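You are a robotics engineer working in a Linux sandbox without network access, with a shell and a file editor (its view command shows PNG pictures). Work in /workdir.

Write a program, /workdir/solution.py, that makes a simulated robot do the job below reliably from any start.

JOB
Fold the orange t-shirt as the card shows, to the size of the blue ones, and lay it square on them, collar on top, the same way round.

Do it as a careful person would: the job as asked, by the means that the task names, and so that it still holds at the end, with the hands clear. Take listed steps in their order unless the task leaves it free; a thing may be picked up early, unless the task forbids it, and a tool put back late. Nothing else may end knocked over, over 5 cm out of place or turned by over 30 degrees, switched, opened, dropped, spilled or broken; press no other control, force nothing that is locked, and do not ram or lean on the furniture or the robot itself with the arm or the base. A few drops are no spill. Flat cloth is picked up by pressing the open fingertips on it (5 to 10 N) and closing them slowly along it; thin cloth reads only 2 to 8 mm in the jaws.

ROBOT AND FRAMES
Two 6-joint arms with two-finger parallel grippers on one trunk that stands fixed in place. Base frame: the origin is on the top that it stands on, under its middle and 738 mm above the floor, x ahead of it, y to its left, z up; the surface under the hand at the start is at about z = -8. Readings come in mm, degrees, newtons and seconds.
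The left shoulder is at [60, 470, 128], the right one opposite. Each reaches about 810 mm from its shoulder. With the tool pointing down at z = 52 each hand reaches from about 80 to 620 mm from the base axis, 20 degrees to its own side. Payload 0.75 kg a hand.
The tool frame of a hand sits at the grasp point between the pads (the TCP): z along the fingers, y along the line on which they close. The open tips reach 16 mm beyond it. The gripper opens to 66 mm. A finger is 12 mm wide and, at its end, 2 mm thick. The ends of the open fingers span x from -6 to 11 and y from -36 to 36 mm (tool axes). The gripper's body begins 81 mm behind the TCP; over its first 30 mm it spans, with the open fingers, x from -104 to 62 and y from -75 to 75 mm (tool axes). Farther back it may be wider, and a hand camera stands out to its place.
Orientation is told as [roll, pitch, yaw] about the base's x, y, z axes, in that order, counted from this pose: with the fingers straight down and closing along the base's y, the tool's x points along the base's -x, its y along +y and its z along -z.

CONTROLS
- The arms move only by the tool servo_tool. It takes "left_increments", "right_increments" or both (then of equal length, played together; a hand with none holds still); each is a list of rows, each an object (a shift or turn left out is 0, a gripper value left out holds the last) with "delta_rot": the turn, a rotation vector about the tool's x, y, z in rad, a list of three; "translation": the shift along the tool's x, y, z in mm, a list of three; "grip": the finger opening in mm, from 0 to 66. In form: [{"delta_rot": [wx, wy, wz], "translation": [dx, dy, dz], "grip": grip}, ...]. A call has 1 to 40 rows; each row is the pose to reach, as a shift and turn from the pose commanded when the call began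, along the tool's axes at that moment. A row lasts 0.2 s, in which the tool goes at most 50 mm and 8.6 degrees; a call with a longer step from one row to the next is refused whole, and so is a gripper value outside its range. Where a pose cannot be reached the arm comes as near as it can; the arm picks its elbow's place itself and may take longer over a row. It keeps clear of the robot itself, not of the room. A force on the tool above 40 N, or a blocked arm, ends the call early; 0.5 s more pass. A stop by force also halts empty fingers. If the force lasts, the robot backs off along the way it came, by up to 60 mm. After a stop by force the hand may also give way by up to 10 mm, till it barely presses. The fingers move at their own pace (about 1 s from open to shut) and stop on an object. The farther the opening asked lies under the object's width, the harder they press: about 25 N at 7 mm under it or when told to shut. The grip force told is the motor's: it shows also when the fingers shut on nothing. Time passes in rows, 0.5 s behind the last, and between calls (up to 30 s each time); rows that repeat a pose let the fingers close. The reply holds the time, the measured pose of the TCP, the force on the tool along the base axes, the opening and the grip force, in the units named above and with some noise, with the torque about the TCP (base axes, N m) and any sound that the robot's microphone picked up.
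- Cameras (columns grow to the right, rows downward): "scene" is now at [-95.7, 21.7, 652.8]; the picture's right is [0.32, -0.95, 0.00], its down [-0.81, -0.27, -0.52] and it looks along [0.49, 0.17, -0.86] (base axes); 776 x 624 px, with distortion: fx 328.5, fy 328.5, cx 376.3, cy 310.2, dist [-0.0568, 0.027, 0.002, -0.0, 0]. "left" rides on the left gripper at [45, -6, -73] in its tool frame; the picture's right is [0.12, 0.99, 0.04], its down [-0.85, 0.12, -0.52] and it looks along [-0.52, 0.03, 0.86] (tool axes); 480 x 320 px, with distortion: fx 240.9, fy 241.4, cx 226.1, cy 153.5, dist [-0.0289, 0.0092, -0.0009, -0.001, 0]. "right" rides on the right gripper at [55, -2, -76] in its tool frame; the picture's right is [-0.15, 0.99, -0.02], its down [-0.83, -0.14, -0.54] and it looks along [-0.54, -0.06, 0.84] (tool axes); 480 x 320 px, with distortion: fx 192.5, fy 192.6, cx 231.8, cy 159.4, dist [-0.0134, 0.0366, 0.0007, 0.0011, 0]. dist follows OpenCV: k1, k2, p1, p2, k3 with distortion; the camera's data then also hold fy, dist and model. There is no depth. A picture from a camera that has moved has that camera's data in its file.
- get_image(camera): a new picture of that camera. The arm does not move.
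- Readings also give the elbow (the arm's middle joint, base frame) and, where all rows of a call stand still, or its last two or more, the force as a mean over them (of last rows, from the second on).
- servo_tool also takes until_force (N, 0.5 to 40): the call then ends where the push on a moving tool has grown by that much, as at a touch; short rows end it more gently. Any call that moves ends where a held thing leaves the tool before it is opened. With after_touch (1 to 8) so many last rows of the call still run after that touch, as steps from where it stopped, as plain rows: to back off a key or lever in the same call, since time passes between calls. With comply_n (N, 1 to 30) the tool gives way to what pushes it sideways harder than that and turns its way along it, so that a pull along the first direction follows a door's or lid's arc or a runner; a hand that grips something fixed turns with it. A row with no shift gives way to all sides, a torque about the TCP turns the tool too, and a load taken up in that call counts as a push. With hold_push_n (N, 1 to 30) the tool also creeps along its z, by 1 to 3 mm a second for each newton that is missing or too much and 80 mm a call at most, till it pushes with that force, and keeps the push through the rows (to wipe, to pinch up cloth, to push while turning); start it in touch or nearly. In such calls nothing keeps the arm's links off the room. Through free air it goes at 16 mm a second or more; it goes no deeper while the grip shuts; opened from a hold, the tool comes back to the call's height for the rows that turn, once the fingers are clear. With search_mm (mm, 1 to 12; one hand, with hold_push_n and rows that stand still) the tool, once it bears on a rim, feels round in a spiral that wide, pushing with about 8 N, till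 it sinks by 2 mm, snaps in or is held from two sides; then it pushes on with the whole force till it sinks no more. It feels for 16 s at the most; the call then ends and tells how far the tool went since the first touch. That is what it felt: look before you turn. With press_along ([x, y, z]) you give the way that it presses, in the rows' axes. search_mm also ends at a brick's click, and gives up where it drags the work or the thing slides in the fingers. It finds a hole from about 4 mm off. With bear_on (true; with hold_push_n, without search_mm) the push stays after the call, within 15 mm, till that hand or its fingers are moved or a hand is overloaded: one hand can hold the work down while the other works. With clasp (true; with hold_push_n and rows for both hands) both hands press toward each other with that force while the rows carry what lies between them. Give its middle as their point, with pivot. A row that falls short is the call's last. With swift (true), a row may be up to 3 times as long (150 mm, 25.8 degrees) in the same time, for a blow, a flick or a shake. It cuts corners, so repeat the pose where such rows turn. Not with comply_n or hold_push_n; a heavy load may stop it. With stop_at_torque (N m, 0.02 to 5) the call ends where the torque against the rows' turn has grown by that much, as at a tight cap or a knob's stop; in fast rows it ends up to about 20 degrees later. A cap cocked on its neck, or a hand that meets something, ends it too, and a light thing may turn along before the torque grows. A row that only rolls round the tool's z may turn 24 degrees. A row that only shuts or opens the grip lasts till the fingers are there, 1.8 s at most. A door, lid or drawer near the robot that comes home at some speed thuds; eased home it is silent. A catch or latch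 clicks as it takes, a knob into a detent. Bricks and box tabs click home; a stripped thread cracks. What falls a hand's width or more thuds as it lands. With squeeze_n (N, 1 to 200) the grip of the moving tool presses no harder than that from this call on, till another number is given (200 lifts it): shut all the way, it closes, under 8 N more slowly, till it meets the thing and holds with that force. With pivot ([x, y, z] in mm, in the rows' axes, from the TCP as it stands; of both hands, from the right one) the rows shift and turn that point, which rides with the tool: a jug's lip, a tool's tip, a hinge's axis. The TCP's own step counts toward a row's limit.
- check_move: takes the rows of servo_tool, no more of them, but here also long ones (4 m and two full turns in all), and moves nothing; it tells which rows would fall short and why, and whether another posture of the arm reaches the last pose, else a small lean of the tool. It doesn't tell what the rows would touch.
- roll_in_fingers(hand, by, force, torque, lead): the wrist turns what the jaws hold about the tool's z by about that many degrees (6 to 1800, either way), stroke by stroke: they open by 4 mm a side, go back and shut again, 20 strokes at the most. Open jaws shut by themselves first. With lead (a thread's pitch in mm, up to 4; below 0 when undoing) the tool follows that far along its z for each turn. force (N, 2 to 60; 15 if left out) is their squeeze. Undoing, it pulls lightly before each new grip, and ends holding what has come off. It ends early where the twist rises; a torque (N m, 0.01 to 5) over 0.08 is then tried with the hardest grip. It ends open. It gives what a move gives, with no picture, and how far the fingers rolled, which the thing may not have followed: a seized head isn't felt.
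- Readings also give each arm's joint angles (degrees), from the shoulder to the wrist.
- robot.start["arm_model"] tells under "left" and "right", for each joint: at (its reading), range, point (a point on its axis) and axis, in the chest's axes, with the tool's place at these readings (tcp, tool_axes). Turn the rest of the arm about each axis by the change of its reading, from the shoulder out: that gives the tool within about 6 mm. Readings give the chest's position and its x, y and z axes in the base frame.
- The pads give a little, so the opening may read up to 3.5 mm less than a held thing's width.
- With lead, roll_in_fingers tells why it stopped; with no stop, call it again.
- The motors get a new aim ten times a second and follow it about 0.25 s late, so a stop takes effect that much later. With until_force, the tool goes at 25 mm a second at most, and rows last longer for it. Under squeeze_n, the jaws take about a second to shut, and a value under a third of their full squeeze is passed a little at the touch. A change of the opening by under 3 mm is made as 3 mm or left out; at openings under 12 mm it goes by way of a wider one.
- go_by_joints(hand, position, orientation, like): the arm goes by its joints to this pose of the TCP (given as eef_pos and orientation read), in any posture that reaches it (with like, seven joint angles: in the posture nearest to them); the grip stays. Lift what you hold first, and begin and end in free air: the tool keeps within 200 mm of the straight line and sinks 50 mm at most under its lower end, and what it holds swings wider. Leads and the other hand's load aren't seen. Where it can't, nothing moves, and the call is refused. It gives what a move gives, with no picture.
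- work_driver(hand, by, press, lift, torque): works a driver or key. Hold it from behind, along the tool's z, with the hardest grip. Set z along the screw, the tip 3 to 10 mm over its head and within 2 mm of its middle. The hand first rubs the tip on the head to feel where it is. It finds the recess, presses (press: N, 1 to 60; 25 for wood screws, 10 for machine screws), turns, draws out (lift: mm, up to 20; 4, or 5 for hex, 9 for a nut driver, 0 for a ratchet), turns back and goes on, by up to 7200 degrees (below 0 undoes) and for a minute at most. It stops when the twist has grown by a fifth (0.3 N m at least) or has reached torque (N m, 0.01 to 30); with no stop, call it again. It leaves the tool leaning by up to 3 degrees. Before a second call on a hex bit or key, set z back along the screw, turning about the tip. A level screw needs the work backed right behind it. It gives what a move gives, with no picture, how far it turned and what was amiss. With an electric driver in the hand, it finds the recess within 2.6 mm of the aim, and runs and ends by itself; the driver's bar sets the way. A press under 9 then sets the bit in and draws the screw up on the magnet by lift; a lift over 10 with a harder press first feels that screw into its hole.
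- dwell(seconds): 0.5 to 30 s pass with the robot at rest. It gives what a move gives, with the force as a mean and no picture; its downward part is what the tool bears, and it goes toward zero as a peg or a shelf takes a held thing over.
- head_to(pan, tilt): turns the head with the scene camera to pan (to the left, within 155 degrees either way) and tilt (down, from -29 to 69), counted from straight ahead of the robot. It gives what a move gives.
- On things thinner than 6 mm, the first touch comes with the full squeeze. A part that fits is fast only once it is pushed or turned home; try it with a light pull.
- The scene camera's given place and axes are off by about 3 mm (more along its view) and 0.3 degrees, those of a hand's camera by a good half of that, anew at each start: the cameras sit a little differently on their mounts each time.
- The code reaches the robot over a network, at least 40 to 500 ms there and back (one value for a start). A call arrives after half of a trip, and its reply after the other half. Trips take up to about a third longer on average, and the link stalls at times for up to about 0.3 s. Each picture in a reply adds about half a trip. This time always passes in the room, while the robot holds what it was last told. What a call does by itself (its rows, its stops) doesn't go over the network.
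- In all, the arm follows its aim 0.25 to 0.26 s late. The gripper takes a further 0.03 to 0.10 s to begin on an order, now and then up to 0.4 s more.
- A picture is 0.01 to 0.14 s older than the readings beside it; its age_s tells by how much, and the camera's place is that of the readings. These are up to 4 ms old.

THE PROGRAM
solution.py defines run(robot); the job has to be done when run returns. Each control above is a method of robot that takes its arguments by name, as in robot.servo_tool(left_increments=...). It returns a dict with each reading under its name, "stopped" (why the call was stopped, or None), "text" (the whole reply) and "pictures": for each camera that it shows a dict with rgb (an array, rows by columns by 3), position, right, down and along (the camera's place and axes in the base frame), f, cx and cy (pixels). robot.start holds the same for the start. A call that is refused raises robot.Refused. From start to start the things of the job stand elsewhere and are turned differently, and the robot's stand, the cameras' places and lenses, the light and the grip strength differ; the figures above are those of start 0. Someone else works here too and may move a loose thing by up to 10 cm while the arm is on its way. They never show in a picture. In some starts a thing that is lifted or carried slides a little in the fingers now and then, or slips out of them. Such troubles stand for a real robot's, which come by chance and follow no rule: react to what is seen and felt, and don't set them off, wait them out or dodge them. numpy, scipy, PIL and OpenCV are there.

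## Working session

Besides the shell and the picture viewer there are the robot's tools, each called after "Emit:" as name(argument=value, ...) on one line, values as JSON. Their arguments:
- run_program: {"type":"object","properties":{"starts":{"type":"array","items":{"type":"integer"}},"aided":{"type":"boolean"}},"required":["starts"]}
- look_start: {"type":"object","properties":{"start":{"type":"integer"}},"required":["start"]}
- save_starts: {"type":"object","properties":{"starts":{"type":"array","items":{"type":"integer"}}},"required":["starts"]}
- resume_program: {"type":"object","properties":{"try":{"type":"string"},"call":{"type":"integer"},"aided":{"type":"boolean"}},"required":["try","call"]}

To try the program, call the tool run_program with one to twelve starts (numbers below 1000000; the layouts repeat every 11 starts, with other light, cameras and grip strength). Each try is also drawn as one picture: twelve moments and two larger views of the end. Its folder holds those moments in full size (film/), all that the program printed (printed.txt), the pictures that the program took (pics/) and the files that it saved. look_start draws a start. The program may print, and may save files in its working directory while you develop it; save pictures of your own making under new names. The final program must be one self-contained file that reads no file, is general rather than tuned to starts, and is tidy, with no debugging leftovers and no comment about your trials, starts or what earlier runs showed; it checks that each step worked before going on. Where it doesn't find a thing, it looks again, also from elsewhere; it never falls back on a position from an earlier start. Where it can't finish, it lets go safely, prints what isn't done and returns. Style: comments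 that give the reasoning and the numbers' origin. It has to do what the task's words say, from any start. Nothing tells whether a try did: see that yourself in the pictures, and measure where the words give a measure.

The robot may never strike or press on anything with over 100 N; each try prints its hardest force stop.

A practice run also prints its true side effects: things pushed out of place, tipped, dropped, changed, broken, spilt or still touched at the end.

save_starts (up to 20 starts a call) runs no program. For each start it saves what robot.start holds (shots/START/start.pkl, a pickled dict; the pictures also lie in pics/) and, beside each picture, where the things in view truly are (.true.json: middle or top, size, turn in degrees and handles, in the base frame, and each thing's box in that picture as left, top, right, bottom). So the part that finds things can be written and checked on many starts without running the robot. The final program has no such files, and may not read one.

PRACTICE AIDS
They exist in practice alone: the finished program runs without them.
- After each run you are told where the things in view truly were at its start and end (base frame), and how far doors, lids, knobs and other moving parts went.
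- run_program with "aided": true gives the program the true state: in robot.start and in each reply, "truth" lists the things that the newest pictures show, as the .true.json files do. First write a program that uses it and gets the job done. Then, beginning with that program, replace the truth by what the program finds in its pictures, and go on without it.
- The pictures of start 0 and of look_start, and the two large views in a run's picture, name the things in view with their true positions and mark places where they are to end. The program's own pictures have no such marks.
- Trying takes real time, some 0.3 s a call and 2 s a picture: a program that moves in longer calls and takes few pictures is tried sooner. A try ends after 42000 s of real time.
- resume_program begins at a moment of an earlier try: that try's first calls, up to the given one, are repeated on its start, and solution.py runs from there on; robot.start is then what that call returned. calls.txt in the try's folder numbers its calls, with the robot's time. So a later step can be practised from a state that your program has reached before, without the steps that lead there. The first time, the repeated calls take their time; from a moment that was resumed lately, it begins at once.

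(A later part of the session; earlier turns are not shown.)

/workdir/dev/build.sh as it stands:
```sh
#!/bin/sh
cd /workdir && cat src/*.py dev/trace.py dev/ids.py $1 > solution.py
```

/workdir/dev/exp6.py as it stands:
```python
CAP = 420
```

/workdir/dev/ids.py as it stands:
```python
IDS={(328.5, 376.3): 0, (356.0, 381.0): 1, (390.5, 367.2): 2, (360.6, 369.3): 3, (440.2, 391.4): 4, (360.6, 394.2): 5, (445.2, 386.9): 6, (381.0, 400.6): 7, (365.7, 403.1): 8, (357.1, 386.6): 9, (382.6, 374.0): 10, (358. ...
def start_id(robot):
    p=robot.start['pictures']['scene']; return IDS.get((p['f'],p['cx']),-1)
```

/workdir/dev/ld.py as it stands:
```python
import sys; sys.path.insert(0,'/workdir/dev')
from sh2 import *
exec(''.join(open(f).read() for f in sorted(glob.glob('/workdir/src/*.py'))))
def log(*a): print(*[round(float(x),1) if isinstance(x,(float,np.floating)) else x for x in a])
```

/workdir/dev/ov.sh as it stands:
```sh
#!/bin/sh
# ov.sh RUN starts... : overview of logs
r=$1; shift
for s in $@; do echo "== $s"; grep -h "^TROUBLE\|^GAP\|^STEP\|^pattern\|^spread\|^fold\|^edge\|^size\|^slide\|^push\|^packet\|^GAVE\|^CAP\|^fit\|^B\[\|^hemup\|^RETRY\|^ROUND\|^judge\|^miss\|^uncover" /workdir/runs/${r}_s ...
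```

```bash
cd /workdir && diff dev/src_050/70_stacking.py src/70_stacking.py | head -120; diff dev/src_050/60_folding.py src/60_folding.py | head -90
```

```text
24,25c24,25
<         depth = 12 * give(hand, aims[0]) + self.press({hand: aims[0]}, 12)[hand]
<         self.arms.go(*[{hand: changed(aim, by=[0, 0, depth - 12 * give(hand, aim)]), "step": 30} for aim in aims],
---
>         depth = 16 * give(hand, aims[0]) + self.press({hand: aims[0]}, 16)[hand]
>         self.arms.go(*[{hand: changed(aim, by=[0, 0, depth - 16 * give(hand, aim)]), "step": 30} for aim in aims],
42,68c42,44
<     def laying_legs(self, spots, shift):
<         """Cloth does not slide on cloth, so the loose ends come down from above, where they are to stay, and the fold
<         follows in an arc.  They hang 200 mm below the hands and 20 to 45 mm ahead of them.  The legs count from the
<         pile's edge at the collar; the shift (u, v) moves the whole packet along u and its collar along v."""
<         pile = self.pile
<         return [self.holding(Frame(pile.place(shift[0], shift[1] * np.clip(1 - ahead / 198, 0, 1)), pile.along),
<                              spots, pile.length - FOLD_GRIP - ahead, z, pitch)
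<                 for ahead, z, pitch in ((-45, 275, 0), (-22, 248, 0), (-17, 218, 0), (43, 222, 0), (93, 208, 8),
<                                         (148, 160, 20), (183, 105, 28), (198, PILE_HEIGHT + 24, 28))]
< 
<     def fit(self):
<         """How the shirt lies on the pile: by how much (u, v) its collar's end misses the pile's, and its fault."""
<         pile, shirt = self.pile, self.look(PILE_HEIGHT)
<         u, v = pile.local(shirt.points)
<         top = np.median(border(v, u, -55, 55))
<         sides = np.array([border(u, side * v, top - 150, top - 25) for side in (1, -1)])
<         left, right = np.median(sides[:, -15:], axis=1)
<         edges = np.median(sides, axis=1)
<         out = np.array([v.max(), -v.min()]) - edges
<         off = [*(edges - pile.width / 2), edges.sum() - pile.width, top - pile.length]
<         white = shirt.white_print()
<         log('fit', top - pile.length, (left - right) / 2, 'edges', edges, 'out', out, u.max() - top, 'white', len(white), np.array(pile.local(white.mean(0))) if len(white) else 0, 'spine', -np.median(border(v, -u, -55, 55)))  #DEV
<         return np.array([top - pile.length, (left - right) / 2]), max(np.abs(off).max() - 17, out.max() - 12, u.max() - top - 22)
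< 
<     def turn_over_onto_pile(self):
<         """Hangs the packet up by its fold and lays it down with the other face up, the collar first."""
<         arms, pile, shirt = self.arms, self.pile, self.look(20)
---
>     def take_packet(self, leeway):
>         """Takes the packet by its fold with both hands.  Returns it and the hands' spots (u, v) on it."""
>         pile, shirt = self.pile, self.look(20)
70c46
<         log('packet', packet.middle, heading(packet.along), packet.width, packet.length)  #DEV
---
>         self.check_size(packet, pile.width - PACKET_SPREAD, pile.length - 6, leeway + 5)
73d48
<         log('spots', spots)  #DEV
74a50,64
>         if min(map(self.arms.opening, HANDS)) < 4 - leeway / 8:    # all eight layers read 5 to 7.5 mm
>             raise Trouble("a hand has caught only some of the fold's layers")
>         return packet, spots
> 
>     def laying_legs(self, spots, shift):
>         """Cloth does not slide on cloth, so the loose ends come down from above, where they are to stay, and the fold
>         follows in an arc.  They hang 195 mm below the hands and 20 to 45 mm ahead of them.  The legs count from the
>         pile's edge at the collar, shifted along u."""
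>         return [self.holding(self.pile, spots, self.pile.length + shift - FOLD_GRIP - ahead, z, pitch)
>                 for ahead, z, pitch in ((-45, 270, 0), (-22, 242, 0), (-17, 212, 0), (42, 216, 0), (90, 202, 8),
>                                         (143, 156, 20), (177, 103, 28), (191, PILE_HEIGHT + 24, 28))]
> 
>     def lay_on_pile(self, packet, spots):
>         """Hangs the packet up by its fold and lays it down with the other face up, the collar first."""
>         arms, pile = self.arms, self.pile
77c67
<         arms.go(*[self.holding(packet, spots, *leg, step=32) for leg in ((25, 90), (90, 170), (120, 215), (120, 275))])
---
>         arms.go(*[self.holding(packet, spots, *leg, step=32) for leg in ((25, 90), (90, 170), (120, 215), (120, 270))])
79d68
<         self.stacked = True
81,86c70,81
<         shift = np.zeros(2)
<         for lays_left in (2, 1, 0):
<             legs = self.laying_legs(spots, shift)
<             arms.go(*legs[:2])
<             self.robot.snap()  #DEV
<             arms.go(*legs[2:])
---
>         legs = self.laying_legs(spots, 0)
>         arms.go(*legs[:2])    # the pause after a call lets the swing die down
>         arms.go(*legs[2:])
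>         self.check_hold(HANDS)
>         miss = collar(*pile.local(self.look(PILE_HEIGHT + 3).points))[0] - pile.length
>         log('miss', miss)  #DEV
>         if abs(miss) > 13:
>             # With the same grip it comes down in the same way again, so it is peeled off and laid further on.
>             # The fold then moves as much as the collar, so only a part of the miss is made up.
>             again = self.laying_legs(spots, np.clip(-0.65 * miss, -25, 25))
>             arms.go(*legs[-2:2:-1], *again[:2])
>             arms.go(*again[2:])
88,93d82
<             miss, fault = self.fit()
<             if abs(miss).max() < 11 - 2 * lays_left or not lays_left:
<                 break
<             # With the same grip it comes down in the same way again, so it is peeled off and laid that much aside.
<             shift = np.clip(shift - [1, 1.3] * miss, -35, 35)
<             arms.go(*legs[-2:2:-1], legs[0])
94a84,115
>         self.stacked = True
> 
>     def judge(self, leeway):
>         """Raises Trouble unless the shirt lies on the pile as the card asks; 3 of its 17 mm are kept for errors of seeing."""
>         pile, shirt = self.pile, self.look(PILE_HEIGHT + 3)
>         u, v = pile.local(shirt.points)
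>         top, neck = collar(u, v)
>         points = u.max() - top - COLLAR_POINTS
>         # A thick edge that faces away from the camera is seen at its top, 15 mm higher.
>         u, v = pile.local(places(shirt.mask & Shirt(shirt.picture, shirt.z + 15).mask))
>         borders = border(u, v, 25, top - 35), border(u, -v, 25, top - 35), border(v, -u, -60, 60)
>         left, right, fold = map(np.median, borders)
>         width = pile.width - 3    # sliding has drawn the top blue shirt in a little
>         edges = max(abs(top - pile.length), abs(fold), *(abs(side - width / 2).max() for side in borders[:2]))
>         faults = {"its edges are off the pile's": edges - 14,
>                   "it is not of the blue ones' size": max(abs(left + right - width), abs(top + fold - pile.length)) - 14,
>                   "a part of it sticks out": max(v.max() - left, -v.min() - right, -u.min() - fold, points) - 10,
>                   "its collar is not in the middle": abs(neck - (left - right) / 2) - 14,
>                   "its front is not smooth": (5000 - len(shirt.white_print())) / 100}
>         log('judge', np.array([top - pile.length, fold, left, right, neck]), len(shirt.white_print()), np.array(list(faults.values())))  #DEV
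>         log(tm(self.robot.T, self.robot.B))  #DEV
>         worst = max(faults, key=faults.get)
>         if faults[worst] > leeway:
>             raise Trouble(worst)
> 
> 
4a5,7
> # The round side folds spread: by 5 mm when the second half comes to lie on them, and by 15 more in turning over.
> STRIP_SPREAD, PACKET_SPREAD = 20, 15
> 
31,33c34,36
<         """How far from the middle the sides are folded, at the sleeve and at the hem.  The round folds spread when
<         the second half comes to lie on them.  The hem ends up hidden and tends to open, so it is folded narrower still."""
<         return self.pile.width / 2 - np.array([9.0, 18.0])
---
>         """How far from the middle the side folds are to lie, at the sleeve and at the hem.
>         The hem ends up hidden and tends to open, so it is folded narrower still."""
>         return (self.pile.width - STRIP_SPREAD) / 2 - np.array([0.0, 6.0])
67c70
<         self.fold_side(shirt, spread, 1, self.half_widths())
---
>         self.fold_side(shirt, spread, 1, self.half_widths() - 5)    # the fold springs back by that much
74,75c77
<         # The round fold lies about 5 mm inside its hinge.
<         reached = 5 + np.array([np.quantile(border(*middle.local(shirt.points), *stretch), 0.4) for stretch in ((240, 360), (30, 110))])
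---
>         reached = np.array([np.quantile(border(*middle.local(shirt.points), *stretch), 0.4) for stretch in ((240, 360), (30, 110))])
77c79,80
<         self.fold_side(shirt, middle, -1, self.half_widths() + np.clip(self.half_widths() - reached, -20, 20) / 2)
---
>         # This flap has to climb over the first one, and springs back by 12 mm.
>         self.fold_side(shirt, middle, -1, self.half_widths() - 12 + np.clip(self.half_widths() - reached, -20, 20) / 2)
88c91
<         end = strip.length - 4    # 14 mm of the hem stand out of the fingers, so it gets as far as the collar's points
---
>         end = strip.length + 10    # as far as the collar's points
102,103c105,106
<     def check_size(self, oblong, length, leeway):
<         """Raises Trouble unless the shirt is folded to the pile's width and this length, with nothing sticking out."""
---
>     def check_size(self, oblong, width, length, leeway):
>         """Raises Trouble unless the shirt is folded to about this size, with little sticking out."""
105,108c108,111
<         beyond = max(abs(v).max() - oblong.width / 2, abs(u - oblong.length / 2).max() - oblong.length / 2)
<         log('size', oblong.middle, heading(oblong.along), 'w', oblong.width, 'l', oblong.length, 'beyond', beyond, 'fill', len(u) / oblong.width / oblong.length)  #DEV
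<         if max(abs(oblong.width - self.pile.width), abs(oblong.length - length) * self.pile.length / length, beyond) > 17 + leeway:
<             raise Trouble(f"the shirt is folded to {oblong.width:.0f} by {oblong.length:.0f} mm, with {beyond:.0f} mm sticking out")
---
>         beyond = max(abs(v).max() - oblong.width / 2, -u.min(), u.max() - oblong.length - COLLAR_POINTS)
>         log('size', oblong.middle, heading(oblong.along), 'w', oblong.width, 'l', oblong.length, 'beyond', beyond)  #DEV
>         if max(abs(oblong.width - width) - 13, abs(oblong.length - length) - 0.08 * length, beyond - 17) > leeway:
>             raise Trouble(f"it is folded to {oblong.width:.0f} by {oblong.length:.0f} mm, with {beyond:.0f} mm sticking out")
110a114
>         pile = self.pile
113c117
<         self.check_size(Oblong(self.look(8).points, [1, 0]), 2 * self.pile.length, leeway)
---
>         self.check_size(Oblong(self.look(8).points, [1, 0]), pile.width - STRIP_SPREAD, 2 * pile.length, leeway)
115c119
<         self.check_size(squared(self.look(14).mask, 0), self.pile.length, leeway)
---
>         self.check_size(squared(self.look(14).mask, 0), pile.width - PACKET_SPREAD, pile.length - 6, leeway)
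```

```bash
cd /workdir && cp -r src dev/src_054 && sh dev/build.sh dev/exp6.py && python3 -c "import ast;ast.parse(open('solution.py').read())"
```

```text
(no output)
```

Emit:
run_program(starts=[34,35,36,37,38,39,40,41,42,43,44,45], aided=true)

```text
start 34: the program ran to its end; ended at 511 s after 234 calls; force stops 0; side effects: cp pile was pushed out of place; picture: runs/054_start34/film.png
truly, at the start (base frame, mm): orange t-shirt middle [172.0, 118.0, 26.0], its own corners (two of the hem, then the upper outer ends) [[178.0, 66.0, -1.0], [150.0, 126.0, -2.0], [113.0, 183.0, -2.0], [237.0, 78.0, -2.0]], the middle of its top edge [159.0, 173.0, 19.0], 20% lying open; folded blue t-shirt middle [262.0, -213.0, 27.0]; folded blue t-shirt middle [269.0, -219.0, 7.0]; clothes peg box middle [763.0, -483.0, 47.0], turned -94.0 degrees
truly, at the end (base frame, mm): orange t-shirt middle [310.0, 260.0, 22.0], its own corners (two of the hem, then the upper outer ends) [[216.0, 189.0, 2.0], [261.0, 127.0, 8.0], [352.0, 163.0, 7.0], [334.0, 219.0, 1.0]], the middle of its top edge [336.0, 290.0, 21.0], 21% lying open; folded blue t-shirt middle [321.0, -375.0, 24.0]; folded blue t-shirt middle [328.0, -377.0, 6.0]

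start 35: the program ran to its end; ended at 316 s after 157 calls; force stops 2, the hardest at 52 N; side effects: none; picture: runs/054_start35/film.png
truly, at the start (base frame, mm): orange t-shirt middle [322.0, -84.0, 22.0], its own corners (two of the hem, then the upper outer ends) [[342.0, -37.0, -5.0], [336.0, -102.0, -6.0], [341.0, -170.0, -6.0], [286.0, -17.0, -6.0]], the middle of its top edge [306.0, -139.0, 15.0], 20% lying open; folded blue t-shirt middle [297.0, 303.0, 23.0]; folded blue t-shirt middle [289.0, 306.0, 3.0]
truly, at the end (base frame, mm): orange t-shirt middle [315.0, 305.0, 43.0], its own corners (two of the hem, then the upper outer ends) [[234.0, 224.0, 38.0], [211.0, 317.0, 39.0], [293.0, 234.0, 56.0], [284.0, 392.0, 47.0]], the middle of its top edge [204.0, 267.0, 37.0], 25% lying open; folded blue t-shirt middle [312.0, 296.0, 19.0]; folded blue t-shirt middle [302.0, 298.0, 1.0]

start 36: the program ran to its end; ended at 544 s after 305 calls; force stops 1, the hardest at 49 N; side effects: cp pile was pushed out of place; picture: runs/054_start36/film.png
truly, at the start (base frame, mm): orange t-shirt middle [327.0, -115.0, 22.0], its own corners (two of the hem, then the upper outer ends) [[343.0, -65.0, -5.0], [344.0, -131.0, -6.0], [356.0, -198.0, -6.0], [284.0, -52.0, -6.0]], the middle of its top edge [318.0, -171.0, 15.0], 20% lying open; folded blue t-shirt middle [337.0, 285.0, 23.0]; folded blue t-shirt middle [329.0, 287.0, 3.0]
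truly, at the end (base frame, mm): orange t-shirt middle [324.0, -265.0, 19.0], its own corners (two of the hem, then the upper outer ends) [[249.0, -238.0, -5.0], [350.0, -238.0, -5.0], [293.0, -195.0, 21.0], [312.0, -211.0, 16.0]], the middle of its top edge [242.0, -254.0, 3.0], 24% lying open; folded blue t-shirt middle [320.0, 371.0, 19.0]; folded blue t-shirt middle [314.0, 375.0, 2.0]

start 37: the program ran to its end; ended at 495 s after 255 calls; force stops 1, the hardest at 47 N; side effects: cp pile was pushed out of place; picture: runs/054_start37/film.png
truly, at the start (base frame, mm): orange t-shirt middle [270.0, 207.0, 26.0], its own corners (two of the hem, then the upper outer ends) [[267.0, 156.0, -1.0], [251.0, 219.0, -2.0], [224.0, 282.0, -2.0], [327.0, 157.0, -2.0]], the middle of its top edge [267.0, 264.0, 19.0], 20% lying open; clothes peg box middle [752.0, -453.0, 47.0], turned -96.0 degrees; folded blue t-shirt middle [133.0, -166.0, 27.0]; folded blue t-shirt middle [140.0, -170.0, 7.0]
truly, at the end (base frame, mm): orange t-shirt middle [437.0, 62.0, 10.0], its own corners (two of the hem, then the upper outer ends) [[515.0, 101.0, 4.0], [498.0, 94.0, 4.0], [482.0, 65.0, 3.0], [462.0, 110.0, 14.0]], the middle of its top edge [543.0, 69.0, -1.0], 26% lying open; folded blue t-shirt middle [309.0, -375.0, 26.0]; folded blue t-shirt middle [313.0, -377.0, 7.0]

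start 38: the program ran to its end; ended at 491 s after 275 calls; force stops 1, the hardest at 40 N; side effects: cp pile was pushed out of place; picture: runs/054_start38/film.png
truly, at the start (base frame, mm): orange t-shirt middle [314.0, -116.0, 19.0], its own corners (two of the hem, then the upper outer ends) [[317.0, -65.0, -8.0], [334.0, -128.0, -9.0], [362.0, -190.0, -8.0], [257.0, -67.0, -8.0]], the middle of its top edge [318.0, -173.0, 12.0], 21% lying open; folded blue t-shirt middle [357.0, 276.0, 20.0]; folded blue t-shirt middle [356.0, 284.0, 0.0]
truly, at the end (base frame, mm): orange t-shirt middle [324.0, 15.0, 1.0], its own corners (two of the hem, then the upper outer ends) [[122.0, 0.0, 13.0], [131.0, 65.0, 13.0], [432.0, 6.0, 14.0], [436.0, 81.0, 6.0]], the middle of its top edge [508.0, 36.0, -7.0], 47% lying open; folded blue t-shirt middle [330.0, 375.0, 19.0]; folded blue t-shirt middle [326.0, 377.0, 0.0]

start 39: the program ran to its end; ended at 424 s after 227 calls; force stops 0; side effects: none; picture: runs/054_start39/film.png
truly, at the start (base frame, mm): orange t-shirt middle [270.0, 3.0, 24.0], its own corners (two of the hem, then the upper outer ends) [[277.0, 54.0, -3.0], [289.0, -11.0, -4.0], [312.0, -75.0, -3.0], [217.0, 57.0, -3.0]], the middle of its top edge [270.0, -54.0, 17.0], 20% lying open; folded blue t-shirt middle [293.0, 385.0, 25.0]; folded blue t-shirt middle [287.0, 390.0, 5.0]
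truly, at the end (base frame, mm): orange t-shirt middle [311.0, -99.0, 4.0], its own corners (two of the hem, then the upper outer ends) [[162.0, 85.0, -3.0], [404.0, 94.0, -3.0], [441.0, -89.0, -3.0], [186.0, -165.0, 14.0]], the middle of its top edge [376.0, -225.0, 21.0], 63% lying open; folded blue t-shirt middle [322.0, 365.0, 23.0]; folded blue t-shirt middle [316.0, 370.0, 4.0]

start 40: the program ran to its end; ended at 434 s after 242 calls; force stops 2, the hardest at 44 N; side effects: cp pile was pushed out of place; picture: runs/054_start40/film.png
truly, at the start (base frame, mm): orange t-shirt middle [252.0, 54.0, 23.0], its own corners (two of the hem, then the upper outer ends) [[249.0, 2.0, -5.0], [232.0, 66.0, -5.0], [205.0, 128.0, -5.0], [309.0, 4.0, -5.0]], the middle of its top edge [248.0, 111.0, 16.0], 20% lying open; folded blue t-shirt middle [310.0, -434.0, 24.0]; folded blue t-shirt middle [318.0, -436.0, 4.0]; folding card middle [693.0, -21.0, 127.0], turned -84.0 degrees
truly, at the end (base frame, mm): orange t-shirt middle [279.0, -3.0, 1.0], its own corners (two of the hem, then the upper outer ends) [[411.0, -149.0, -4.0], [464.0, 78.0, -5.0], [233.0, 149.0, 5.0], [142.0, -174.0, -5.0]], the middle of its top edge [95.0, 53.0, 14.0], 80% lying open; folded blue t-shirt middle [325.0, -367.0, 21.0]; folded blue t-shirt middle [332.0, -372.0, 3.0]; flower pot middle [636.0, 605.0, 40.0], turned -32.0 degrees

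start 41: the program ran to its end; ended at 471 s after 196 calls; force stops 0; side effects: cp pile was pushed out of place; picture: runs/054_start41/film.png
truly, at the start (base frame, mm): orange t-shirt middle [264.0, 207.0, 28.0], its own corners (two of the hem, then the upper outer ends) [[238.0, 163.0, 0.0], [252.0, 227.0, 0.0], [256.0, 295.0, 0.0], [292.0, 137.0, 0.0]], the middle of its top edge [286.0, 260.0, 21.0], 20% lying open; clothes peg box middle [742.0, -438.0, 49.0], turned -97.0 degrees; folded blue t-shirt middle [187.0, -200.0, 29.0]; folded blue t-shirt middle [191.0, -207.0, 9.0]
truly, at the end (base frame, mm): orange t-shirt middle [278.0, 18.0, 6.0], its own corners (two of the hem, then the upper outer ends) [[378.0, 55.0, 20.0], [172.0, 277.0, 15.0], [425.0, 132.0, 0.0], [176.0, -234.0, 16.0]], the middle of its top edge [375.0, -114.0, 1.0], 61% lying open; folded blue t-shirt middle [317.0, -373.0, 27.0]; folded blue t-shirt middle [321.0, -376.0, 8.0]

start 42: the program ran to its end; ended at 458 s after 201 calls; force stops 1, the hardest at 51 N; side effects: cp pile was pushed out of place; picture: runs/054_start42/film.png
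truly, at the start (base frame, mm): orange t-shirt middle [308.0, -261.0, 26.0], its own corners (two of the hem, then the upper outer ends) [[343.0, -224.0, -2.0], [316.0, -283.0, -2.0], [296.0, -349.0, -2.0], [296.0, -186.0, -2.0]], the middle of its top edge [274.0, -307.0, 19.0], 20% lying open; folded blue t-shirt middle [266.0, 215.0, 27.0]; folded blue t-shirt middle [258.0, 213.0, 7.0]
truly, at the end (base frame, mm): orange t-shirt middle [270.0, -27.0, 5.0], its own corners (two of the hem, then the upper outer ends) [[372.0, 19.0, 17.0], [168.0, 223.0, 10.0], [458.0, 87.0, 3.0], [186.0, -273.0, 25.0]], the middle of its top edge [367.0, -155.0, -1.0], 61% lying open; folded blue t-shirt middle [317.0, 383.0, 25.0]; folded blue t-shirt middle [309.0, 386.0, 6.0]

start 43: the program ran to its end; ended at 412 s after 217 calls; force stops 1, the hardest at 41 N; side effects: none; picture: runs/054_start43/film.png
truly, at the start (base frame, mm): orange t-shirt middle [298.0, -19.0, 26.0], its own corners (two of the hem, then the upper outer ends) [[311.0, 31.0, -1.0], [315.0, -34.0, -2.0], [330.0, -101.0, -2.0], [252.0, 41.0, -2.0]], the middle of its top edge [291.0, -75.0, 19.0], 20% lying open; folded blue t-shirt middle [422.0, 362.0, 27.0]; folded blue t-shirt middle [413.0, 362.0, 7.0]
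truly, at the end (base frame, mm): orange t-shirt middle [432.0, 358.0, 47.0], its own corners (two of the hem, then the upper outer ends) [[386.0, 282.0, 36.0], [342.0, 352.0, 43.0], [373.0, 324.0, 40.0], [375.0, 394.0, 52.0]], the middle of its top edge [336.0, 285.0, 39.0], 27% lying open; folded blue t-shirt middle [419.0, 340.0, 23.0]; folded blue t-shirt middle [411.0, 342.0, 6.0]

start 44: the program ran to its end; ended at 476 s after 210 calls; force stops 0; side effects: cp pile was pushed out of place; picture: runs/054_start44/film.png
truly, at the start (base frame, mm): orange t-shirt middle [190.0, 219.0, 20.0], its own corners (two of the hem, then the upper outer ends) [[198.0, 168.0, -7.0], [168.0, 226.0, -7.0], [128.0, 282.0, -7.0], [256.0, 182.0, -7.0]], the middle of its top edge [175.0, 274.0, 13.0], 20% lying open; folded blue t-shirt middle [224.0, -185.0, 21.0]; folded blue t-shirt middle [230.0, -190.0, 1.0]; folding card middle [648.0, 192.0, 124.0], turned -81.0 degrees; clothes peg box middle [790.0, -413.0, 42.0], turned -90.0 degrees
truly, at the end (base frame, mm): orange t-shirt middle [241.0, 39.0, 4.0], its own corners (two of the hem, then the upper outer ends) [[207.0, -215.0, -4.0], [251.0, -88.0, -7.0], [228.0, 225.0, -7.0], [415.0, -5.0, 5.0]], the middle of its top edge [272.0, 196.0, 1.0], 54% lying open; folded blue t-shirt middle [323.0, -373.0, 18.0]; folded blue t-shirt middle [328.0, -375.0, 0.0]

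start 45: the program ran to its end; ended at 328 s after 161 calls; force stops 0; side effects: none; picture: runs/054_start45/film.png
truly, at the start (base frame, mm): orange t-shirt middle [172.0, 118.0, 26.0], its own corners (two of the hem, then the upper outer ends) [[178.0, 66.0, -1.0], [150.0, 126.0, -2.0], [113.0, 183.0, -2.0], [237.0, 78.0, -2.0]], the middle of its top edge [159.0, 173.0, 19.0], 20% lying open; folded blue t-shirt middle [262.0, -213.0, 27.0]; folded blue t-shirt middle [269.0, -219.0, 7.0]; clothes peg box middle [763.0, -483.0, 47.0], turned -94.0 degrees
truly, at the end (base frame, mm): orange t-shirt middle [255.0, -214.0, 46.0], its own corners (two of the hem, then the upper outer ends) [[337.0, -199.0, 34.0], [328.0, -255.0, 48.0], [315.0, -198.0, 55.0], [318.0, -263.0, 53.0]], the middle of its top edge [381.0, -201.0, 40.0], 26% lying open; folded blue t-shirt middle [270.0, -211.0, 23.0]; folded blue t-shirt middle [276.0, -215.0, 6.0]
```

```bash
cd /workdir && sh dev/ov.sh 054 34 35 36 37 38 39 40 41 42 43 44 45 | sed -E 's/^pat[^;]*;(spread[^;]*;)?/ /; s/stopped in row [0-9]* //; s/: the force on the tool passed its limit//; s/\(the readings are[^;]*;[^;]*//' | tr '\n' ' ' | sed 's/== /\n== /g; s/STEP //g; s/push [^;]*;//g' | cut -c1-1100
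```

```text
== 34 ROUND 0 14 0  TROUBLE lay_anew the left hand holds nothing;failed  heap  diagonal  shoulders  TROUBLE lay_anew the left hand holds nothing;failed  hem  shoulders  hem  sideways  hem  spread [121 1 ] 2 w 311 l 430 sl 202 miss 3 fold 96 58 0 -81;edge [116 3] 2 [87 78];fold 113 75 0 108;size [323 14] 2 w 158 l 429 beyond 6;hemup [25 55] [37 -58] 0;size [470 15 ] 5 w 161 l 211 beyond 5 slide [470 15 ] 5 161 212 -> [280 190] -180;size [293 183] 165 w 169 l 215 beyond 3;miss -7;judge [-6 -3 77 93 -10 ] 5238 [6 -4 3 -12 -2];B[(-5,-68),(5,68),(209,76),(215,-76)] O[(4,-82),(9,67),(185,80),(196,-102)] neck(202,-24) hem[(197,25),(198,-80)] sl[(147,-43),(104,-34)] top48;RETRY its edges are off the pile's;ROUND 1 472 0;uncover 3467 0 57  CAP; 
== 35 ROUND 0 16 0  heap  diagonal  hem  spread [135 0] 2 w 312 l 426 sl 245 miss 0 fold 148 67 0 -81;edge [121 -8] 5 [79 80];fold 158 76 0 108;size [334 7] 6 w 152 l 429 beyond 14;TROUBLE eased right;hemup [29 62] [22 -51] -4;size [467 12] 15 w 167 l 211 beyond 12 slide [467 12] 15 167 211 -> [280 -190] -0;size [284 -190] 2 w 168 l 211 beyond 9;TROUBLE eased right;miss 11;judge [12 -6 80 92 -10 ] 5410 [-0 -8 -1 -10 -4];B[(-3,68),(3,-68),(196,-91),(201,91)] O[(19,-73),(20,82),(203,79),(205,-95)] neck(221,-11) hem[(211,41),(196,-55)] sl[(153,54),(100,-96)] top51;B[(-4,69),(4,-69),(202,-79),(219,79)] O[(17,79),(23,-75),(199,89),(211,-87)] neck(223,-1) hem[(208,50),(200,-46)] sl[(149,59),(107,-93)] top52; 
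== 36 ROUND 0 13 0  heap  TROUBLE lay_anew the shirt is not where it was seen;failed  heap  diagonal  sideways  hem  spread [117 0] -1 w 312 l 425 sl 207 miss 0 fold 108 60 0 -81;edge [119 3] -3 [78 86];fold 147 74 0 81;size [327 -7] -4 w 161 l 424 beyond 7;TROUBLE eased left;hemup [21 54] [28 -59] 2;size [459 -19] -4 w 163 l 224 beyond 1;RETRY it is folded to 164 by 225 mm, with 2 mm sticking out;ROUND 1 246 0  TROUBLE lay_anew the right hand holds nothing;failed  heap  diagonal  sideways  hem  fold 122 62 0 -81;edge [117 8] -1 [87 75];fold 153 70 0 81;size [328 4] -0 w 160 l 425 beyond 4;hemup [24 52] [26 -61] 3;size [458 2] -0 w 164 l 213 beyond 3 slide [458 2] -0 164 212 -> [280 -190] -0;size [277 -183] 2 w 167 l 212 beyond 3;miss 6;judge [7 -6 90 83 10 ] 5592 [-1 -11 0 -7 -5];B[(-2,68),(2,-68),(195,-90),(201,90)] O[(16,83),(22,-72),(212,98),(213,-79)] neck(219,18) hem[(212,43),(202,-70)] sl[(140,24),(135,-51)] top46;RETRY a part of it sticks out;ROUND 2 480 0;uncover 3623 0 57;TROUBLE put_aside the right hand holds nothing;uncover 3610 0 55;TROUBLE put_aside the right hand holds
== 37 ROUND 0 11 0  heap  diagonal  hem  diagonal  diagonal  diagonal  diagonal  TROUBLE lay_anew the left hand holds nothing;failed  shoulders  TROUBLE lay_anew the right hand holds nothing;failed  hem  TROUBLE eased left;hem  spread [121 2] 7 w 314 l 426 sl 182 miss 0 fold 75 58 0 -81;edge [125 8] 6 [103 79];fold 121 86 0 108;size [321 45] 9 w 166 l 423 beyond 13;hemup [27 55] [25 -58] 1;size [444 64] 16 w 185 l 199 beyond 6;RETRY it is folded to 186 by 200 mm, with 6 mm sticking out;ROUND 1 494 0  CAP; 
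== 38 ROUND 0 14 0  heap  diagonal  sideways  TROUBLE lay_anew the left hand holds nothing;failed  hem  spread [110 3] -2 w 313 l 421 sl 201 miss 0 fold 102 72 0 -108;edge [110 17] -4 [88 76];fold 149 76 0 108;size [313 -1] -1 w 164 l 427 beyond 4;TROUBLE fold_hem_up the left hand holds nothing;TROUBLE fold_hem_up the left hand holds nothing;TROUBLE fold_hem_up the left hand holds nothing;RETRY the left hand holds nothing;ROUND 1 246 0  TROUBLE lay_anew the right hand holds nothing;GAP 8 181;failed  heap  diagonal  sideways  hem  TROUBLE eased left;fold 130 40 0 -108;edge [99 5] 3 [87 87];fold 158 84 0 108;size [299 15] 5 w 165 l 424 beyond 7;TROUBLE fold_hem_up the left hand holds nothing;TROUBLE fold_hem_up the left hand holds nothing;TROUBLE fold_hem_up the left hand holds nothing;RETRY the left hand holds nothing;ROUND 2 490 0  CAP; 
== 39 ROUND 0 12 0  heap  diagonal  sideways  hem  spread [109 -2] 6 w 307 l 427 sl 190 miss 2 fold 86 58 0 -108;edge [109 -1] 6 [81 75 ];fold 115 70 0 108;size [318 22] 10 w 164 l 427 beyond 2;hemup [26 60 ] [38 -54 ] -2;size [436 37] 10 w 168 l 199 beyond 4 slide [436 37] 10 168 199 -> [280 -190] -0;size [278 -178] 2 w 172 l 198 beyond 3;TROUBLE take_packet a hand has caught only some of the fold's layers;size [275 -175] 5 w 169 l 193 beyond 6;TROUBLE take_packet a hand has caught only some of the fold's layers;RETRY a hand has caught only some of the fold's layers;ROUND 1 273 0  TROUBLE lay_anew the right hand holds nothing;failed  TROUBLE lay_anew the right hand holds nothing;failed  TROUBLE lay_anew the cloth is out of reach there;failed  diagonal  sideways  CAP; 
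== 40 ROUND 0 13 0  heap  diagonal  shoulders  TROUBLE lay_anew the right hand holds nothing;failed  hem  TROUBLE eased left;hem  spread [103 -5] 1 w 314 l 432 sl 189 miss 1 fold 84 54 0 -108;edge [97 -4] 2 [80 74];fold 115 74 0 108;size [312 -1] 4 w 162 l 434 beyond 9;hemup [34 66] [23 -47] -9;size [444 6] 10 w 174 l 205 beyond 3 slide [444 6] 10 174 205 -> [280 190] -180;size [279 180] 169 w 175 l 211 beyond 6;miss -10;judge [-8 12 85 99 -6 ] 5847 [4 -6 -2 -12 -8];B[(-7,68),(7,-68),(202,-78),(222,78)] O[(-14,-76),(2,80),(195,82),(215,-56)] neck(202,-2) hem[(191,48),(152,-83)] sl[(86,-54),(93,-10)] top55;RETRY its edges are off the pile's;ROUND 1 288 0;uncover 3640 0 57  heap  diagonal  shoulders  TROUBLE eased left;shoulders  CAP; 
== 41 ROUND 0 13 0  heap  diagonal  diagonal  shoulders  shoulders  TROUBLE lay_anew the left hand holds nothing;failed  TROUBLE lay_anew the left hand holds nothing;failed  diagonal  diagonal  diagonal  CAP; 
== 42 ROUND 0 13 0  heap  diagonal  TROUBLE eased left;hem  sideways  hem  spread [119 -19] 4 w 307 l 428 sl 205 miss 7 fold 96 61 0 -81;edge [113 -15 ] 4 [74 74];fold 124 67 0 108;size [324 -3] 3 w 159 l 424 beyond 8;hemup [28 56] [26 -57] 0;size [448 -8 ] 1 w 187 l 209 beyond 7;RETRY it is folded to 187 by 209 mm, with 8 mm sticking out;ROUND 1 269 0  TROUBLE lay_anew the right hand holds nothing;failed  TROUBLE lay_anew the right hand holds nothing;failed  TROUBLE lay_anew the shirt is not where it was seen;failed  diagonal  diagonal  CAP; 
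== 43 ROUND 0 13 0  heap  diagonal  diagonal  TROUBLE eased right;shoulders  hem  sideways  hem  spread [127 -3] 3 w 312 l 424 sl 212 miss 4 fold 113 54 0 -81;edge [123 -1] 3 [82 75];fold 150 74 0 108;size [324 10] 2 w 156 l 420 beyond 9;hemup [31 56] [19 -57] -2;size [459 7] 9 w 161 l 209 beyond 3 slide [459 8 ] 8 161 209 -> [280 -190] -0;size [283 -181] -1 w 167 l 202 beyond 1;miss -2;judge [-0 12 83 87 -2 ] 5759 [-1 -1 -6 -13 -7];B[(-1,-67),(1,67),(197,-90),(202,90)] O[(3,-86),(3,75),(211,-92),(211,64)] neck(211,-5) hem[(173,26),(167,-55)] sl[(159,-14),(114,-68)] top50;B[(-2,67),(2,-67),(205,-80),(217,80)] O[(-1,74),(8,-88),(206,75),(216,-82)] neck(211,5) hem[(171,35),(169,-47)] sl[(159,-7),(118,-64)] top50; 
== 44 ROUND 0 15 0  heap  diagonal  shoulders  hem  spread [128 15] -0 w 320 l 416 sl 237 miss 3 fold 153 61 0 -81;edge [119 11] 0 [73 76];fold 146 85 0 108;size [321 9] 0 w 154 l 413 beyond 11;hemup [26 59] [25 -54] -0;size [447 10] 1 w 162 l 213 beyond 3 slide [447 10] 1 162 213 -> [280 190] -180;size [292 180] 166 w 166 l 201 beyond 11;miss 6;judge [5 6 80 89 -2 ] 5644 [2 -2 -3 -11 -6];B[(-1,-69),(1,69),(191,-90),(203,90)] O[(3,75),(6,-73),(164,88),(217,-92)] neck(210,-7) hem[(175,28),(175,-55)] sl[(153,51),(142,-67)] top58;RETRY its edges are off the pile's;ROUND 1 315 0;uncover 3435 0 57  diagonal  diagonal  CAP; 
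== 45 ROUND 0 13 0  TROUBLE lay_anew the left hand holds nothing;failed  heap  diagonal  shoulders  hem  spread [122 4] 4 w 311 l 430 sl 201 miss 6 fold 104 49 0 -81;edge [128 8] 2 [87 81];fold 113 84 0 108;size [328 28] 4 w 151 l 418 beyond 8;hemup [27 56] [25 -57] -1;size [459 32] 5 w 157 l 200 beyond 2 slide [459 32] 5 157 200 -> [280 190] -180;size [283 194] 166 w 159 l 199 beyond 3;miss 11;judge [12 1 84 79 -2 ] 5395 [-0 -0 -0 -9 -4 ];B[(0,-69),(0,69),(193,-91),(202,91)] O[(-1,74),(3,-71),(197,92),(213,-69)] neck(223,9) hem[(179,13),(168,-44)] sl[(157,14),(157,-51)] top51;B[(-4,68),(4,-68),(202,-78),(221,78)] O[(-5,72),(7,-73),(190,102),(217,-58)] neck(223,20) hem[(179,21),(171,-35)] sl[(157,21),(161,-44)] top51; 
```

```bash
cd /workdir && cat dev/sh2.py; cat dev/ol.py; cat dev/ba.py; for s in 34 36 41 45; do tail -2 runs/054_start$s/log.txt | cut -c1-80; grep "^[0-9]* t=" runs/054_start$s/log.txt | tail -1 | cut -c1-60; done
```

```text
# usage: sh2.py RUN starts res ncol selector   selector: python expr on (S, k, s) list -> indexes
import sys; sys.path.insert(0,'/workdir/dev')
import os
if os.path.exists("/workdir/pics/a.png"): os.remove("/workdir/pics/a.png")
from util import *
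def dirs(run,starts):
    ds=sorted(sum([glob.glob(f'/workdir/runs/{r}_*') for r in run.split(',')],[]),key=lambda d:(int(d.split('start')[1].split('_')[0]),d))
    return [d for d in ds if starts=='all' or d.split('start')[1].split('_')[0] in starts.split(',')]
def air(s): return any(v[2]>60 and v[-1]<1 for v in s['st'].values())
def tile(d,s,res,half=(280,280),cen=None,dz=4):
    p=load(s)
    if s['cam']!='scene':
        k=2*half[1]/res/480; im=cv2.resize(p['rgb'],None,fx=k,fy=k,interpolation=cv2.INTER_AREA)
    elif air(s) and s.get('snap'):
        c=project(p,np.mean([v[:3]-[0,0,min(v[2]/2,130)] for v in s['st'].values() if v[-1]<1],0)); r=int(half[1]*.62)
        im=cv2.resize(cv2.getRectSubPix(p['rgb'],(2*r,int(2*r*half[0]/half[1])),(float(c[0]),float(c[1]))),(int(2*half[1]/res),int(2*half[0]/res)),interpolation=cv2.INTER_CUBIC)
    else:
        c=cen if cen is not None else (np.array(s['T']['centre']) if s.get('T') else s.get('cen',(320,0)))
        if half[0]>=270: c=(320,c[1])
        im=topdown(p,s.get('z',-5)+dz,c[0]-half[0],c[0]+half[0],c[1]-half[1],c[1]+half[1],res); f=lambda q:(int((c[1]+half[1]-q[1])/res),int((c[0]+half[0]-q[0])/res))
        if s.get('T'):
            for q,col in zip(s['T']['own_corners']+[s['T']['neck']],[(255,0,0)]*2+[(0,200,0)]*2+[(0,0,255)]): cv2.circle(im,f(q),2,col,-1)
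        for m in s.get('marks',[]):
            cv2.polylines(im,[np.array([f(q) for q in m],np.int32)],False,(0,255,255),1)
    return label(im,d.split('start')[1]+f" #{s.get('n','')} "+s['tag'][-18:]+(f" t{s['T']['top_z']-s['z']:.0f}" if s.get('T') else ''),.4)
# outlines of blue (before) and orange (after release) in the pile's frame
exec(open('/workdir/dev/ld.py').read())
ims=[]
for d in dirs(sys.argv[1],sys.argv[2]):
    S=[s for s in shots(d) if s['cam']=='scene']
    for k,b in enumerate(S):
        if not (('fit' in b['tag'] or 'judge' in b['tag']) and not air(b) and min(v[-1] for v in b['st'].values())>5): continue
        a=[s for s in S[:k] if 'see_pile' in s['tag']][-1]
        pile=find_pile(load(a),a['z']); p=load(b)
        m=Shirt(p,b['z']+42).mask&Shirt(p,b['z']+58).mask
        K=1.15; uu,vv=np.meshgrid(250-np.arange(int(290*K))/K,130-np.arange(int(260*K))/K,indexing='ij')
        P=pile.origin+uu[...,None]*pile.along+vv[...,None]*pile.across
        px=project(p,np.dstack([P,np.full(uu.shape,b['z']+58)])).astype(np.float32); im=cv2.remap(p['rgb'],px[...,0],px[...,1],cv2.INTER_CUBIC)
        for mm,col in ((pile_patch(load(a),a['z'],False),(0,0,255)),(m,(255,0,0))):
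            cv2.drawContours(im,cv2.findContours(value_at(mm,P).astype(np.uint8),0,1)[0],-1,col,1)
        for T,col in ((b['B'],(0,255,255)),(b['T'],(255,255,0))):
            for q in (T['corners']+[T.get('neck',T['centre'])] if T else []):
                u,v=pile.local(np.array(q[:2])); cv2.circle(im,(int((130-v)*K),int((250-u)*K)),3,col,-1)
        ims.append(label(im,d.split('start')[1]+f" #{b['n']} h{heading(pile.along):.0f} {pile.width:.0f}x{pile.length:.0f}",.45))
grid(ims,5)
import sys; sys.path.insert(0,'/workdir/dev')
from sh2 import *
# ba.py run starts res : strip, packet, packet before turn-over, after turn-over, end
ims=[]; res=float(sys.argv[3])
for d in dirs(sys.argv[1],sys.argv[2]):
    S=[s for s in shots(d) if s['cam']=='scene']
    T=[i for i,s in enumerate(S) if 'turn_over' in s['tag']]
    if not T: continue
    P=[s for s in S if 'slide_packet' in s['tag']]
    for s,dz in ((P[0] if P else S[T[0]],14),(S[T[0]],14),(S[min(T[-1]+1,len(S)-1)],54),(S[-1],54)):
        im=tile(d,{**s,'snap':False},res,(160,150),s['T']['centre'],dz)
        if dz>20:
            c=s['T']['centre']; f=lambda q:(int((c[1]+150-q[1])/res),int((c[0]+160-q[0])/res))
            cv2.polylines(im,[np.array([f(q) for q in s['B']['corners']],np.int32)],True,(0,0,255),1)
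            cv2.polylines(im,[np.array([f(q) for q in s['T']['corners']],np.int32)],True,(255,0,0),1)
        ims.append(im)
grid(ims,int(sys.argv[4]) if len(sys.argv)>4 else 4)
pattern 31175 13.43 -35.00 hem 266.7083 sh 113.663574 up False
CAP
234 t=None r=6030 get_i fold_and_stack.spread_out.search [[2
pattern 37141 13.99 45.00 hem 126.9845 sh 208.31628 up False
CAP
305 t=None r=6209 get_i fold_and_stack.spread_out.search [[2
pattern 90911 60.48 -40.00 hem 217.0 sh 7.9907 up False
CAP
196 t=None r=6268 get_i fold_and_stack.spread_out.search [[3
B[(-4,68),(4,-68),(202,-78),(221,78)] O[(-5,72),(7,-73),(190,102),(217,-58)] nec
161 t=None r=3917 get_i put_pile_back.search [[337, -199, 34], [328, -255, 48], 
161 t=None r=3917 get_i put_pile_back.search [[337, -199, 34
```

```bash
cd /workdir && python3 dev/ol.py 054 all
```

```text
(no output)
```

View /workdir/pics/a.png

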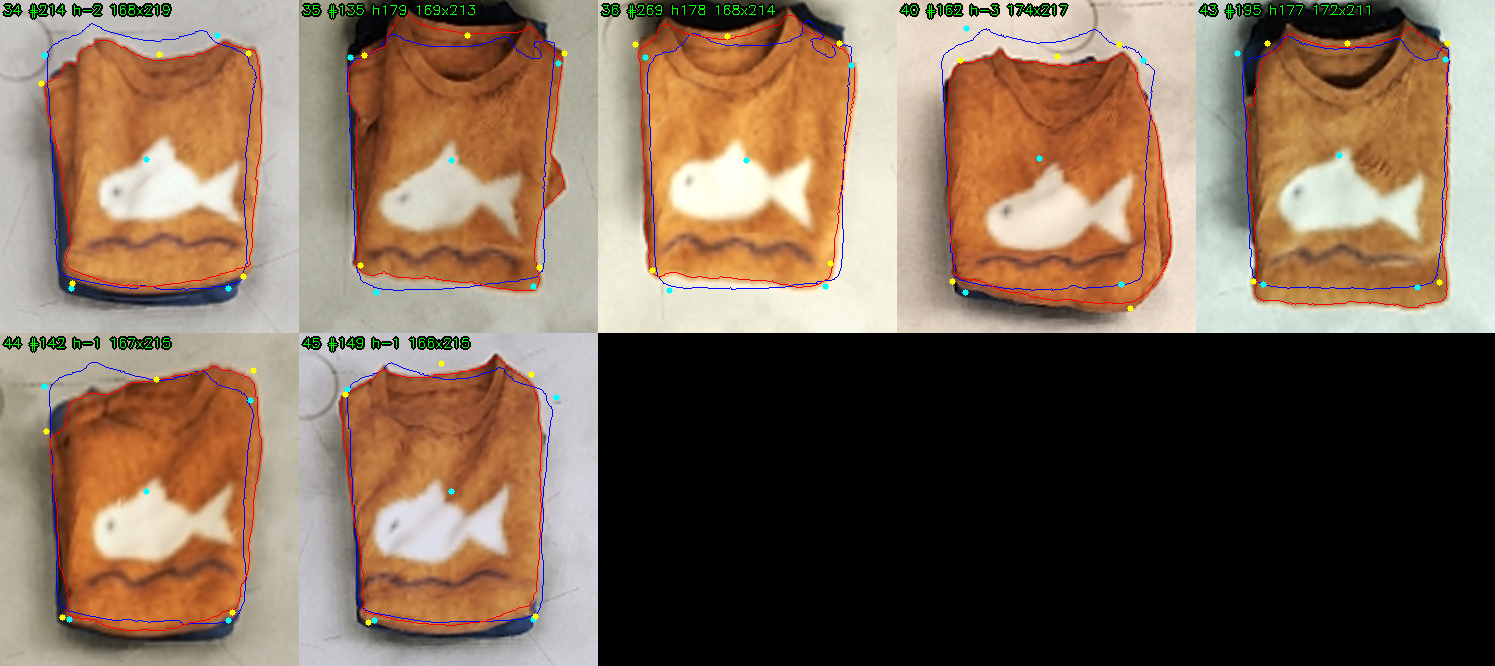

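```bash
cd /workdir && cat dev/pin.py; python3 dev/pin.py 054 x | cut -c1-230; cat dev/fp.py
```

```text
import re,sys,glob
import numpy as np
run=sys.argv[1]; only=len(sys.argv)>2
def hands(l):
    out={}
    for m in re.finditer(r'\| ([lr]) \[([^\]]*)\] g(\d+) F\[([^\]]*)\]',l):
        out[m[1]]=(np.array(m[2].split(),float),np.array(m[4].split(),float))
    return out
for d in sorted(glob.glob(f'/workdir/runs/{run}_start*')):
    L=open(d+'/log.txt').read().split('\n'); i=0
    floor={}
    for l in L:
        if 'feel_table |' in l: floor={h:v[0][2] for h,v in hands(l).items()}
    while i<len(L):
        if 'pinch.hover' in L[i]:
            tag=L[i].split()[4].split('.')[0]; hov=hands(L[i]); j=i+1; pr=[];res=[];notes=[];pn=[]
            while j<len(L) and ('pinch' in L[j] or L[j].startswith(('press','   ','TROUBLE eased'))) and 'pinch.hover' not in L[j]:
                if 'pinch.press' in L[j]: pr.append(hands(L[j]))
                elif L[j].startswith('press'): pn.append([np.array(x.split(),float) for x in re.findall(r'\[([^\]]*)\]',L[j])])
                elif 'servo' in L[j]: res.append(hands(L[j]))
                elif 'TEXT' in L[j]:
                    m=re.search(r'row (\d+) \((\w)\w+ hand\): (the force.*? at (\d+)|the held)',L[j])
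                    if m: notes.append((m[2],f"row{m[1]}:{m[4] or 'slip'}"+('P' if not res else '')))
                j+=1
            for k,h in enumerate(hov):
                n=[x for a,x in notes if a==h]; op=res[-1][h][0][6] if res else -1
                if only and not n and op>=1: continue
                if not pr: continue
                print(d[-2:],L[i].split()[0],tag[:9],h,pr[-1][h][0][[0,1,3,4,5]].round().astype(int),'Fh',int(hov[h][1][2]),'Fp',[int(p[h][1][2]) for p in pr],'z',round(pr[-1][h][0][2]-floor.get(h,0),1),'pr',pn[-1][k] if pn and len(pn[-1])>k else '', 'op',op,*n)
            i=j
        else: i+=1
34 72 hang l [482 163 -36  -4  -6] Fh 4 Fp [11] z 2.6 pr [ 0.6  4.1 -6. ] op 0.0
35 88 fold_hem_ r [130 -74 112  -6  33] Fh 4 Fp [19] z 9.6 pr [ 0.3 -4.1 -0.7] op 2.4 row5:41
35 120 take_pack r [ 189 -256   92    6   27] Fh 6 Fp [6, 8, 22] z 10.4 pr [ 0.1 -6.6 -4.8] op 5.3 row5:52
36 125 fold_hem_ l [ 126   65 -108   -4  -31] Fh 4 Fp [9, 12] z 5.3 pr [ 0.4  2.6 -9. ] op 2.4 row4:49
37 162 hang l [189 257 -37  -4  -6] Fh 4 Fp [20] z 3.2 pr [ 0.1 -4.9 -2.2] op 0.0
37 183 hang r [ 447 -108   58   -6    3] Fh 5 Fp [17] z 2.4 pr [ 0.6 -1.7 -2.6] op 0.0
37 206 hang l [ 147  171 -144    4   -5] Fh 5 Fp [14] z 2.0 pr [ 0.2  1.2 -2.4] op 2.6 row5:47
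38 66 hang l [442  52 -57  -3 -10] Fh 5 Fp [20] z 4.3 pr [ 0.7 -4.5 -1.4] op 0.0
38 111 fold_hem_ l [ 116   75 -107   -3  -28] Fh 5 Fp [19] z 6.8 pr [ 0.3 -3.7 -1. ] op 0.3 row9:slip
38 123 fold_hem_ l [ 118   72 -108   -4  -30] Fh 4 Fp [18] z 7.4 pr [ 0.3 -3.3 -0.5] op 0.5
38 132 fold_hem_ l [ 115   70 -107   -4  -28] Fh 5 Fp [17] z 6.6 pr [ 0.3 -1.9 -2.4] op 0.0 row9:slip
38 153 pass_on r [331 151  70  11  30] Fh 4 Fp [14] z 7.0 pr [ 1.   1.5 -5.5] op 0.8
38 221 fold_side l [407 245   5   0  -7] Fh 5 Fp [19] z 2.5 pr [ 0.4 -3.6 -2.6] op 2.7 row6:40
38 243 fold_hem_ l [ 84  50 -85   6 -25] Fh 4 Fp [21, 15] z 7.1 pr [ 0.4 -0.4 -1.3] op 0.0
38 253 fold_hem_ l [ 88  52 -85   8 -24] Fh 4 Fp [18, 15] z 7.5 pr [ 0.4  0.3 -1.5] op 0.0
38 263 fold_hem_ l [ 88  53 -85   8 -24] Fh 4 Fp [17, 18] z 7.7 pr [ 0.4 -2.9 -0.5] op 0.0
39 171 lay_diago r [ 194 -118  132    0    0] Fh 4 Fp [17] z 3.5 pr [ 0.3 -2.  -1.6] op 4.6 row4:slip
39 186 lay_diago r [ 383 -235   33    0    0] Fh 5 Fp [17] z 0.2 pr [ 0.3 -1.7 -2.9] op 1.9 row4:slip
40 58 hang r [ 489 -145   52   -6    4] Fh 1 Fp [8, 17] z 1.7 pr [ 0.6 -2.4 -3.6] op 0.0
40 82 hang l [ 121  158 -150    3   -6] Fh 4 Fp [16] z 1.0 pr [ 0.2 -0.9 -2.5] op 2.4 row4:44
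40 226 hang l [ 154  182 -150    4   -6] Fh 2 Fp [18] z 1.4 pr [ 0.2 -2.7 -0.8] op 2.2 row5:44
41 65 pass_on r [301 -99 100   0   0] Fh 4 Fp [17] z 1.0 pr [ 0.4 -1.9 -3.1] op 3.2 row3:slip
41 105 hang l [523 146 -53  -1 -10] Fh 4 Fp [18] z 3.6 pr [ 0.7 -2.6 -3.4] op 0.0
41 114 hang l [519 136 -48   0 -10] Fh 4 Fp [16] z 4.2 pr [ 0.7 -1.3 -3.3] op 0.0
42 52 hang l [186 229   3   0  -7] Fh 4 Fp [21] z 1.9 pr [ 0.2 -6.4 -1.4] op 2.5 row4:51
43 75 hang r [ 251 -252   27   -3    6] Fh 4 Fp [19] z 2.7 pr [ 0.2 -4.3 -0.9] op 2.3 row6:41
# fp.py run start:call:hand ... : hand picture at hover + scene crop before/after
exec(open('/workdir/dev/ld.py').read())
run=sys.argv[1]; ims=[]
for spec in sys.argv[2:]:
    st,n,h=spec.split(':'); n=int(n); hand={'l':'left','r':'right'}[h]
    d=dirs(run,st)[0]; S=shots(d)
    hs=[s for s in S if s['cam']==hand and s['n']>n][0]
    before=[s for s in S if s['cam']=='scene' and s['n']<n][-1]; after=[s for s in S if s['cam']=='scene' and s['n']>n][0]
    c=hs['note'][1]
    row=[]
    for s in (before,after):
        p=load(s); v=plane_view(p,c+60,(121,121),s['z']+4).astype(np.uint8); v=cv2.resize(v,(242,242))[...,::-1].copy()
        for m in [m for m in before["marks"] if dist(m[0],c)<60]:
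            q=((c+60-m)[:,::-1]*2).astype(int); cv2.line(v,tuple(q[0]),tuple(q[1]),(255,255,0),1)
        row.append(v)
    p=load(hs); v=p['rgb'][...,::-1].copy()
    for m in [m for m in before["marks"] if dist(m[0],c)<60]:
        q=project(p,np.column_stack([m+hs['note'][0],[hs['z']+2]*2])).astype(int); cv2.line(v,tuple(q[0]),tuple(q[1]),(255,255,0),2)
    v=cv2.resize(v,(363,242)); cv2.putText(v,f"{spec} {hs['note'][0]}",(3,14),0,0.5,(0,255,0),1)
    ims.append(np.hstack([row[0],v,row[1]]))
if len(ims)%2: ims.append(0*ims[0])
cv2.imwrite('/workdir/pics/a.png',np.vstack([np.hstack(ims[i:i+2]) for i in range(0,len(ims),2)]))
```

```bash
cd /workdir && python3 dev/fp.py 054 34:72:l 37:162:l 37:183:r 38:66:l 40:58:r 41:105:l 38:111:l 38:243:l
```

```text
(no output)
```

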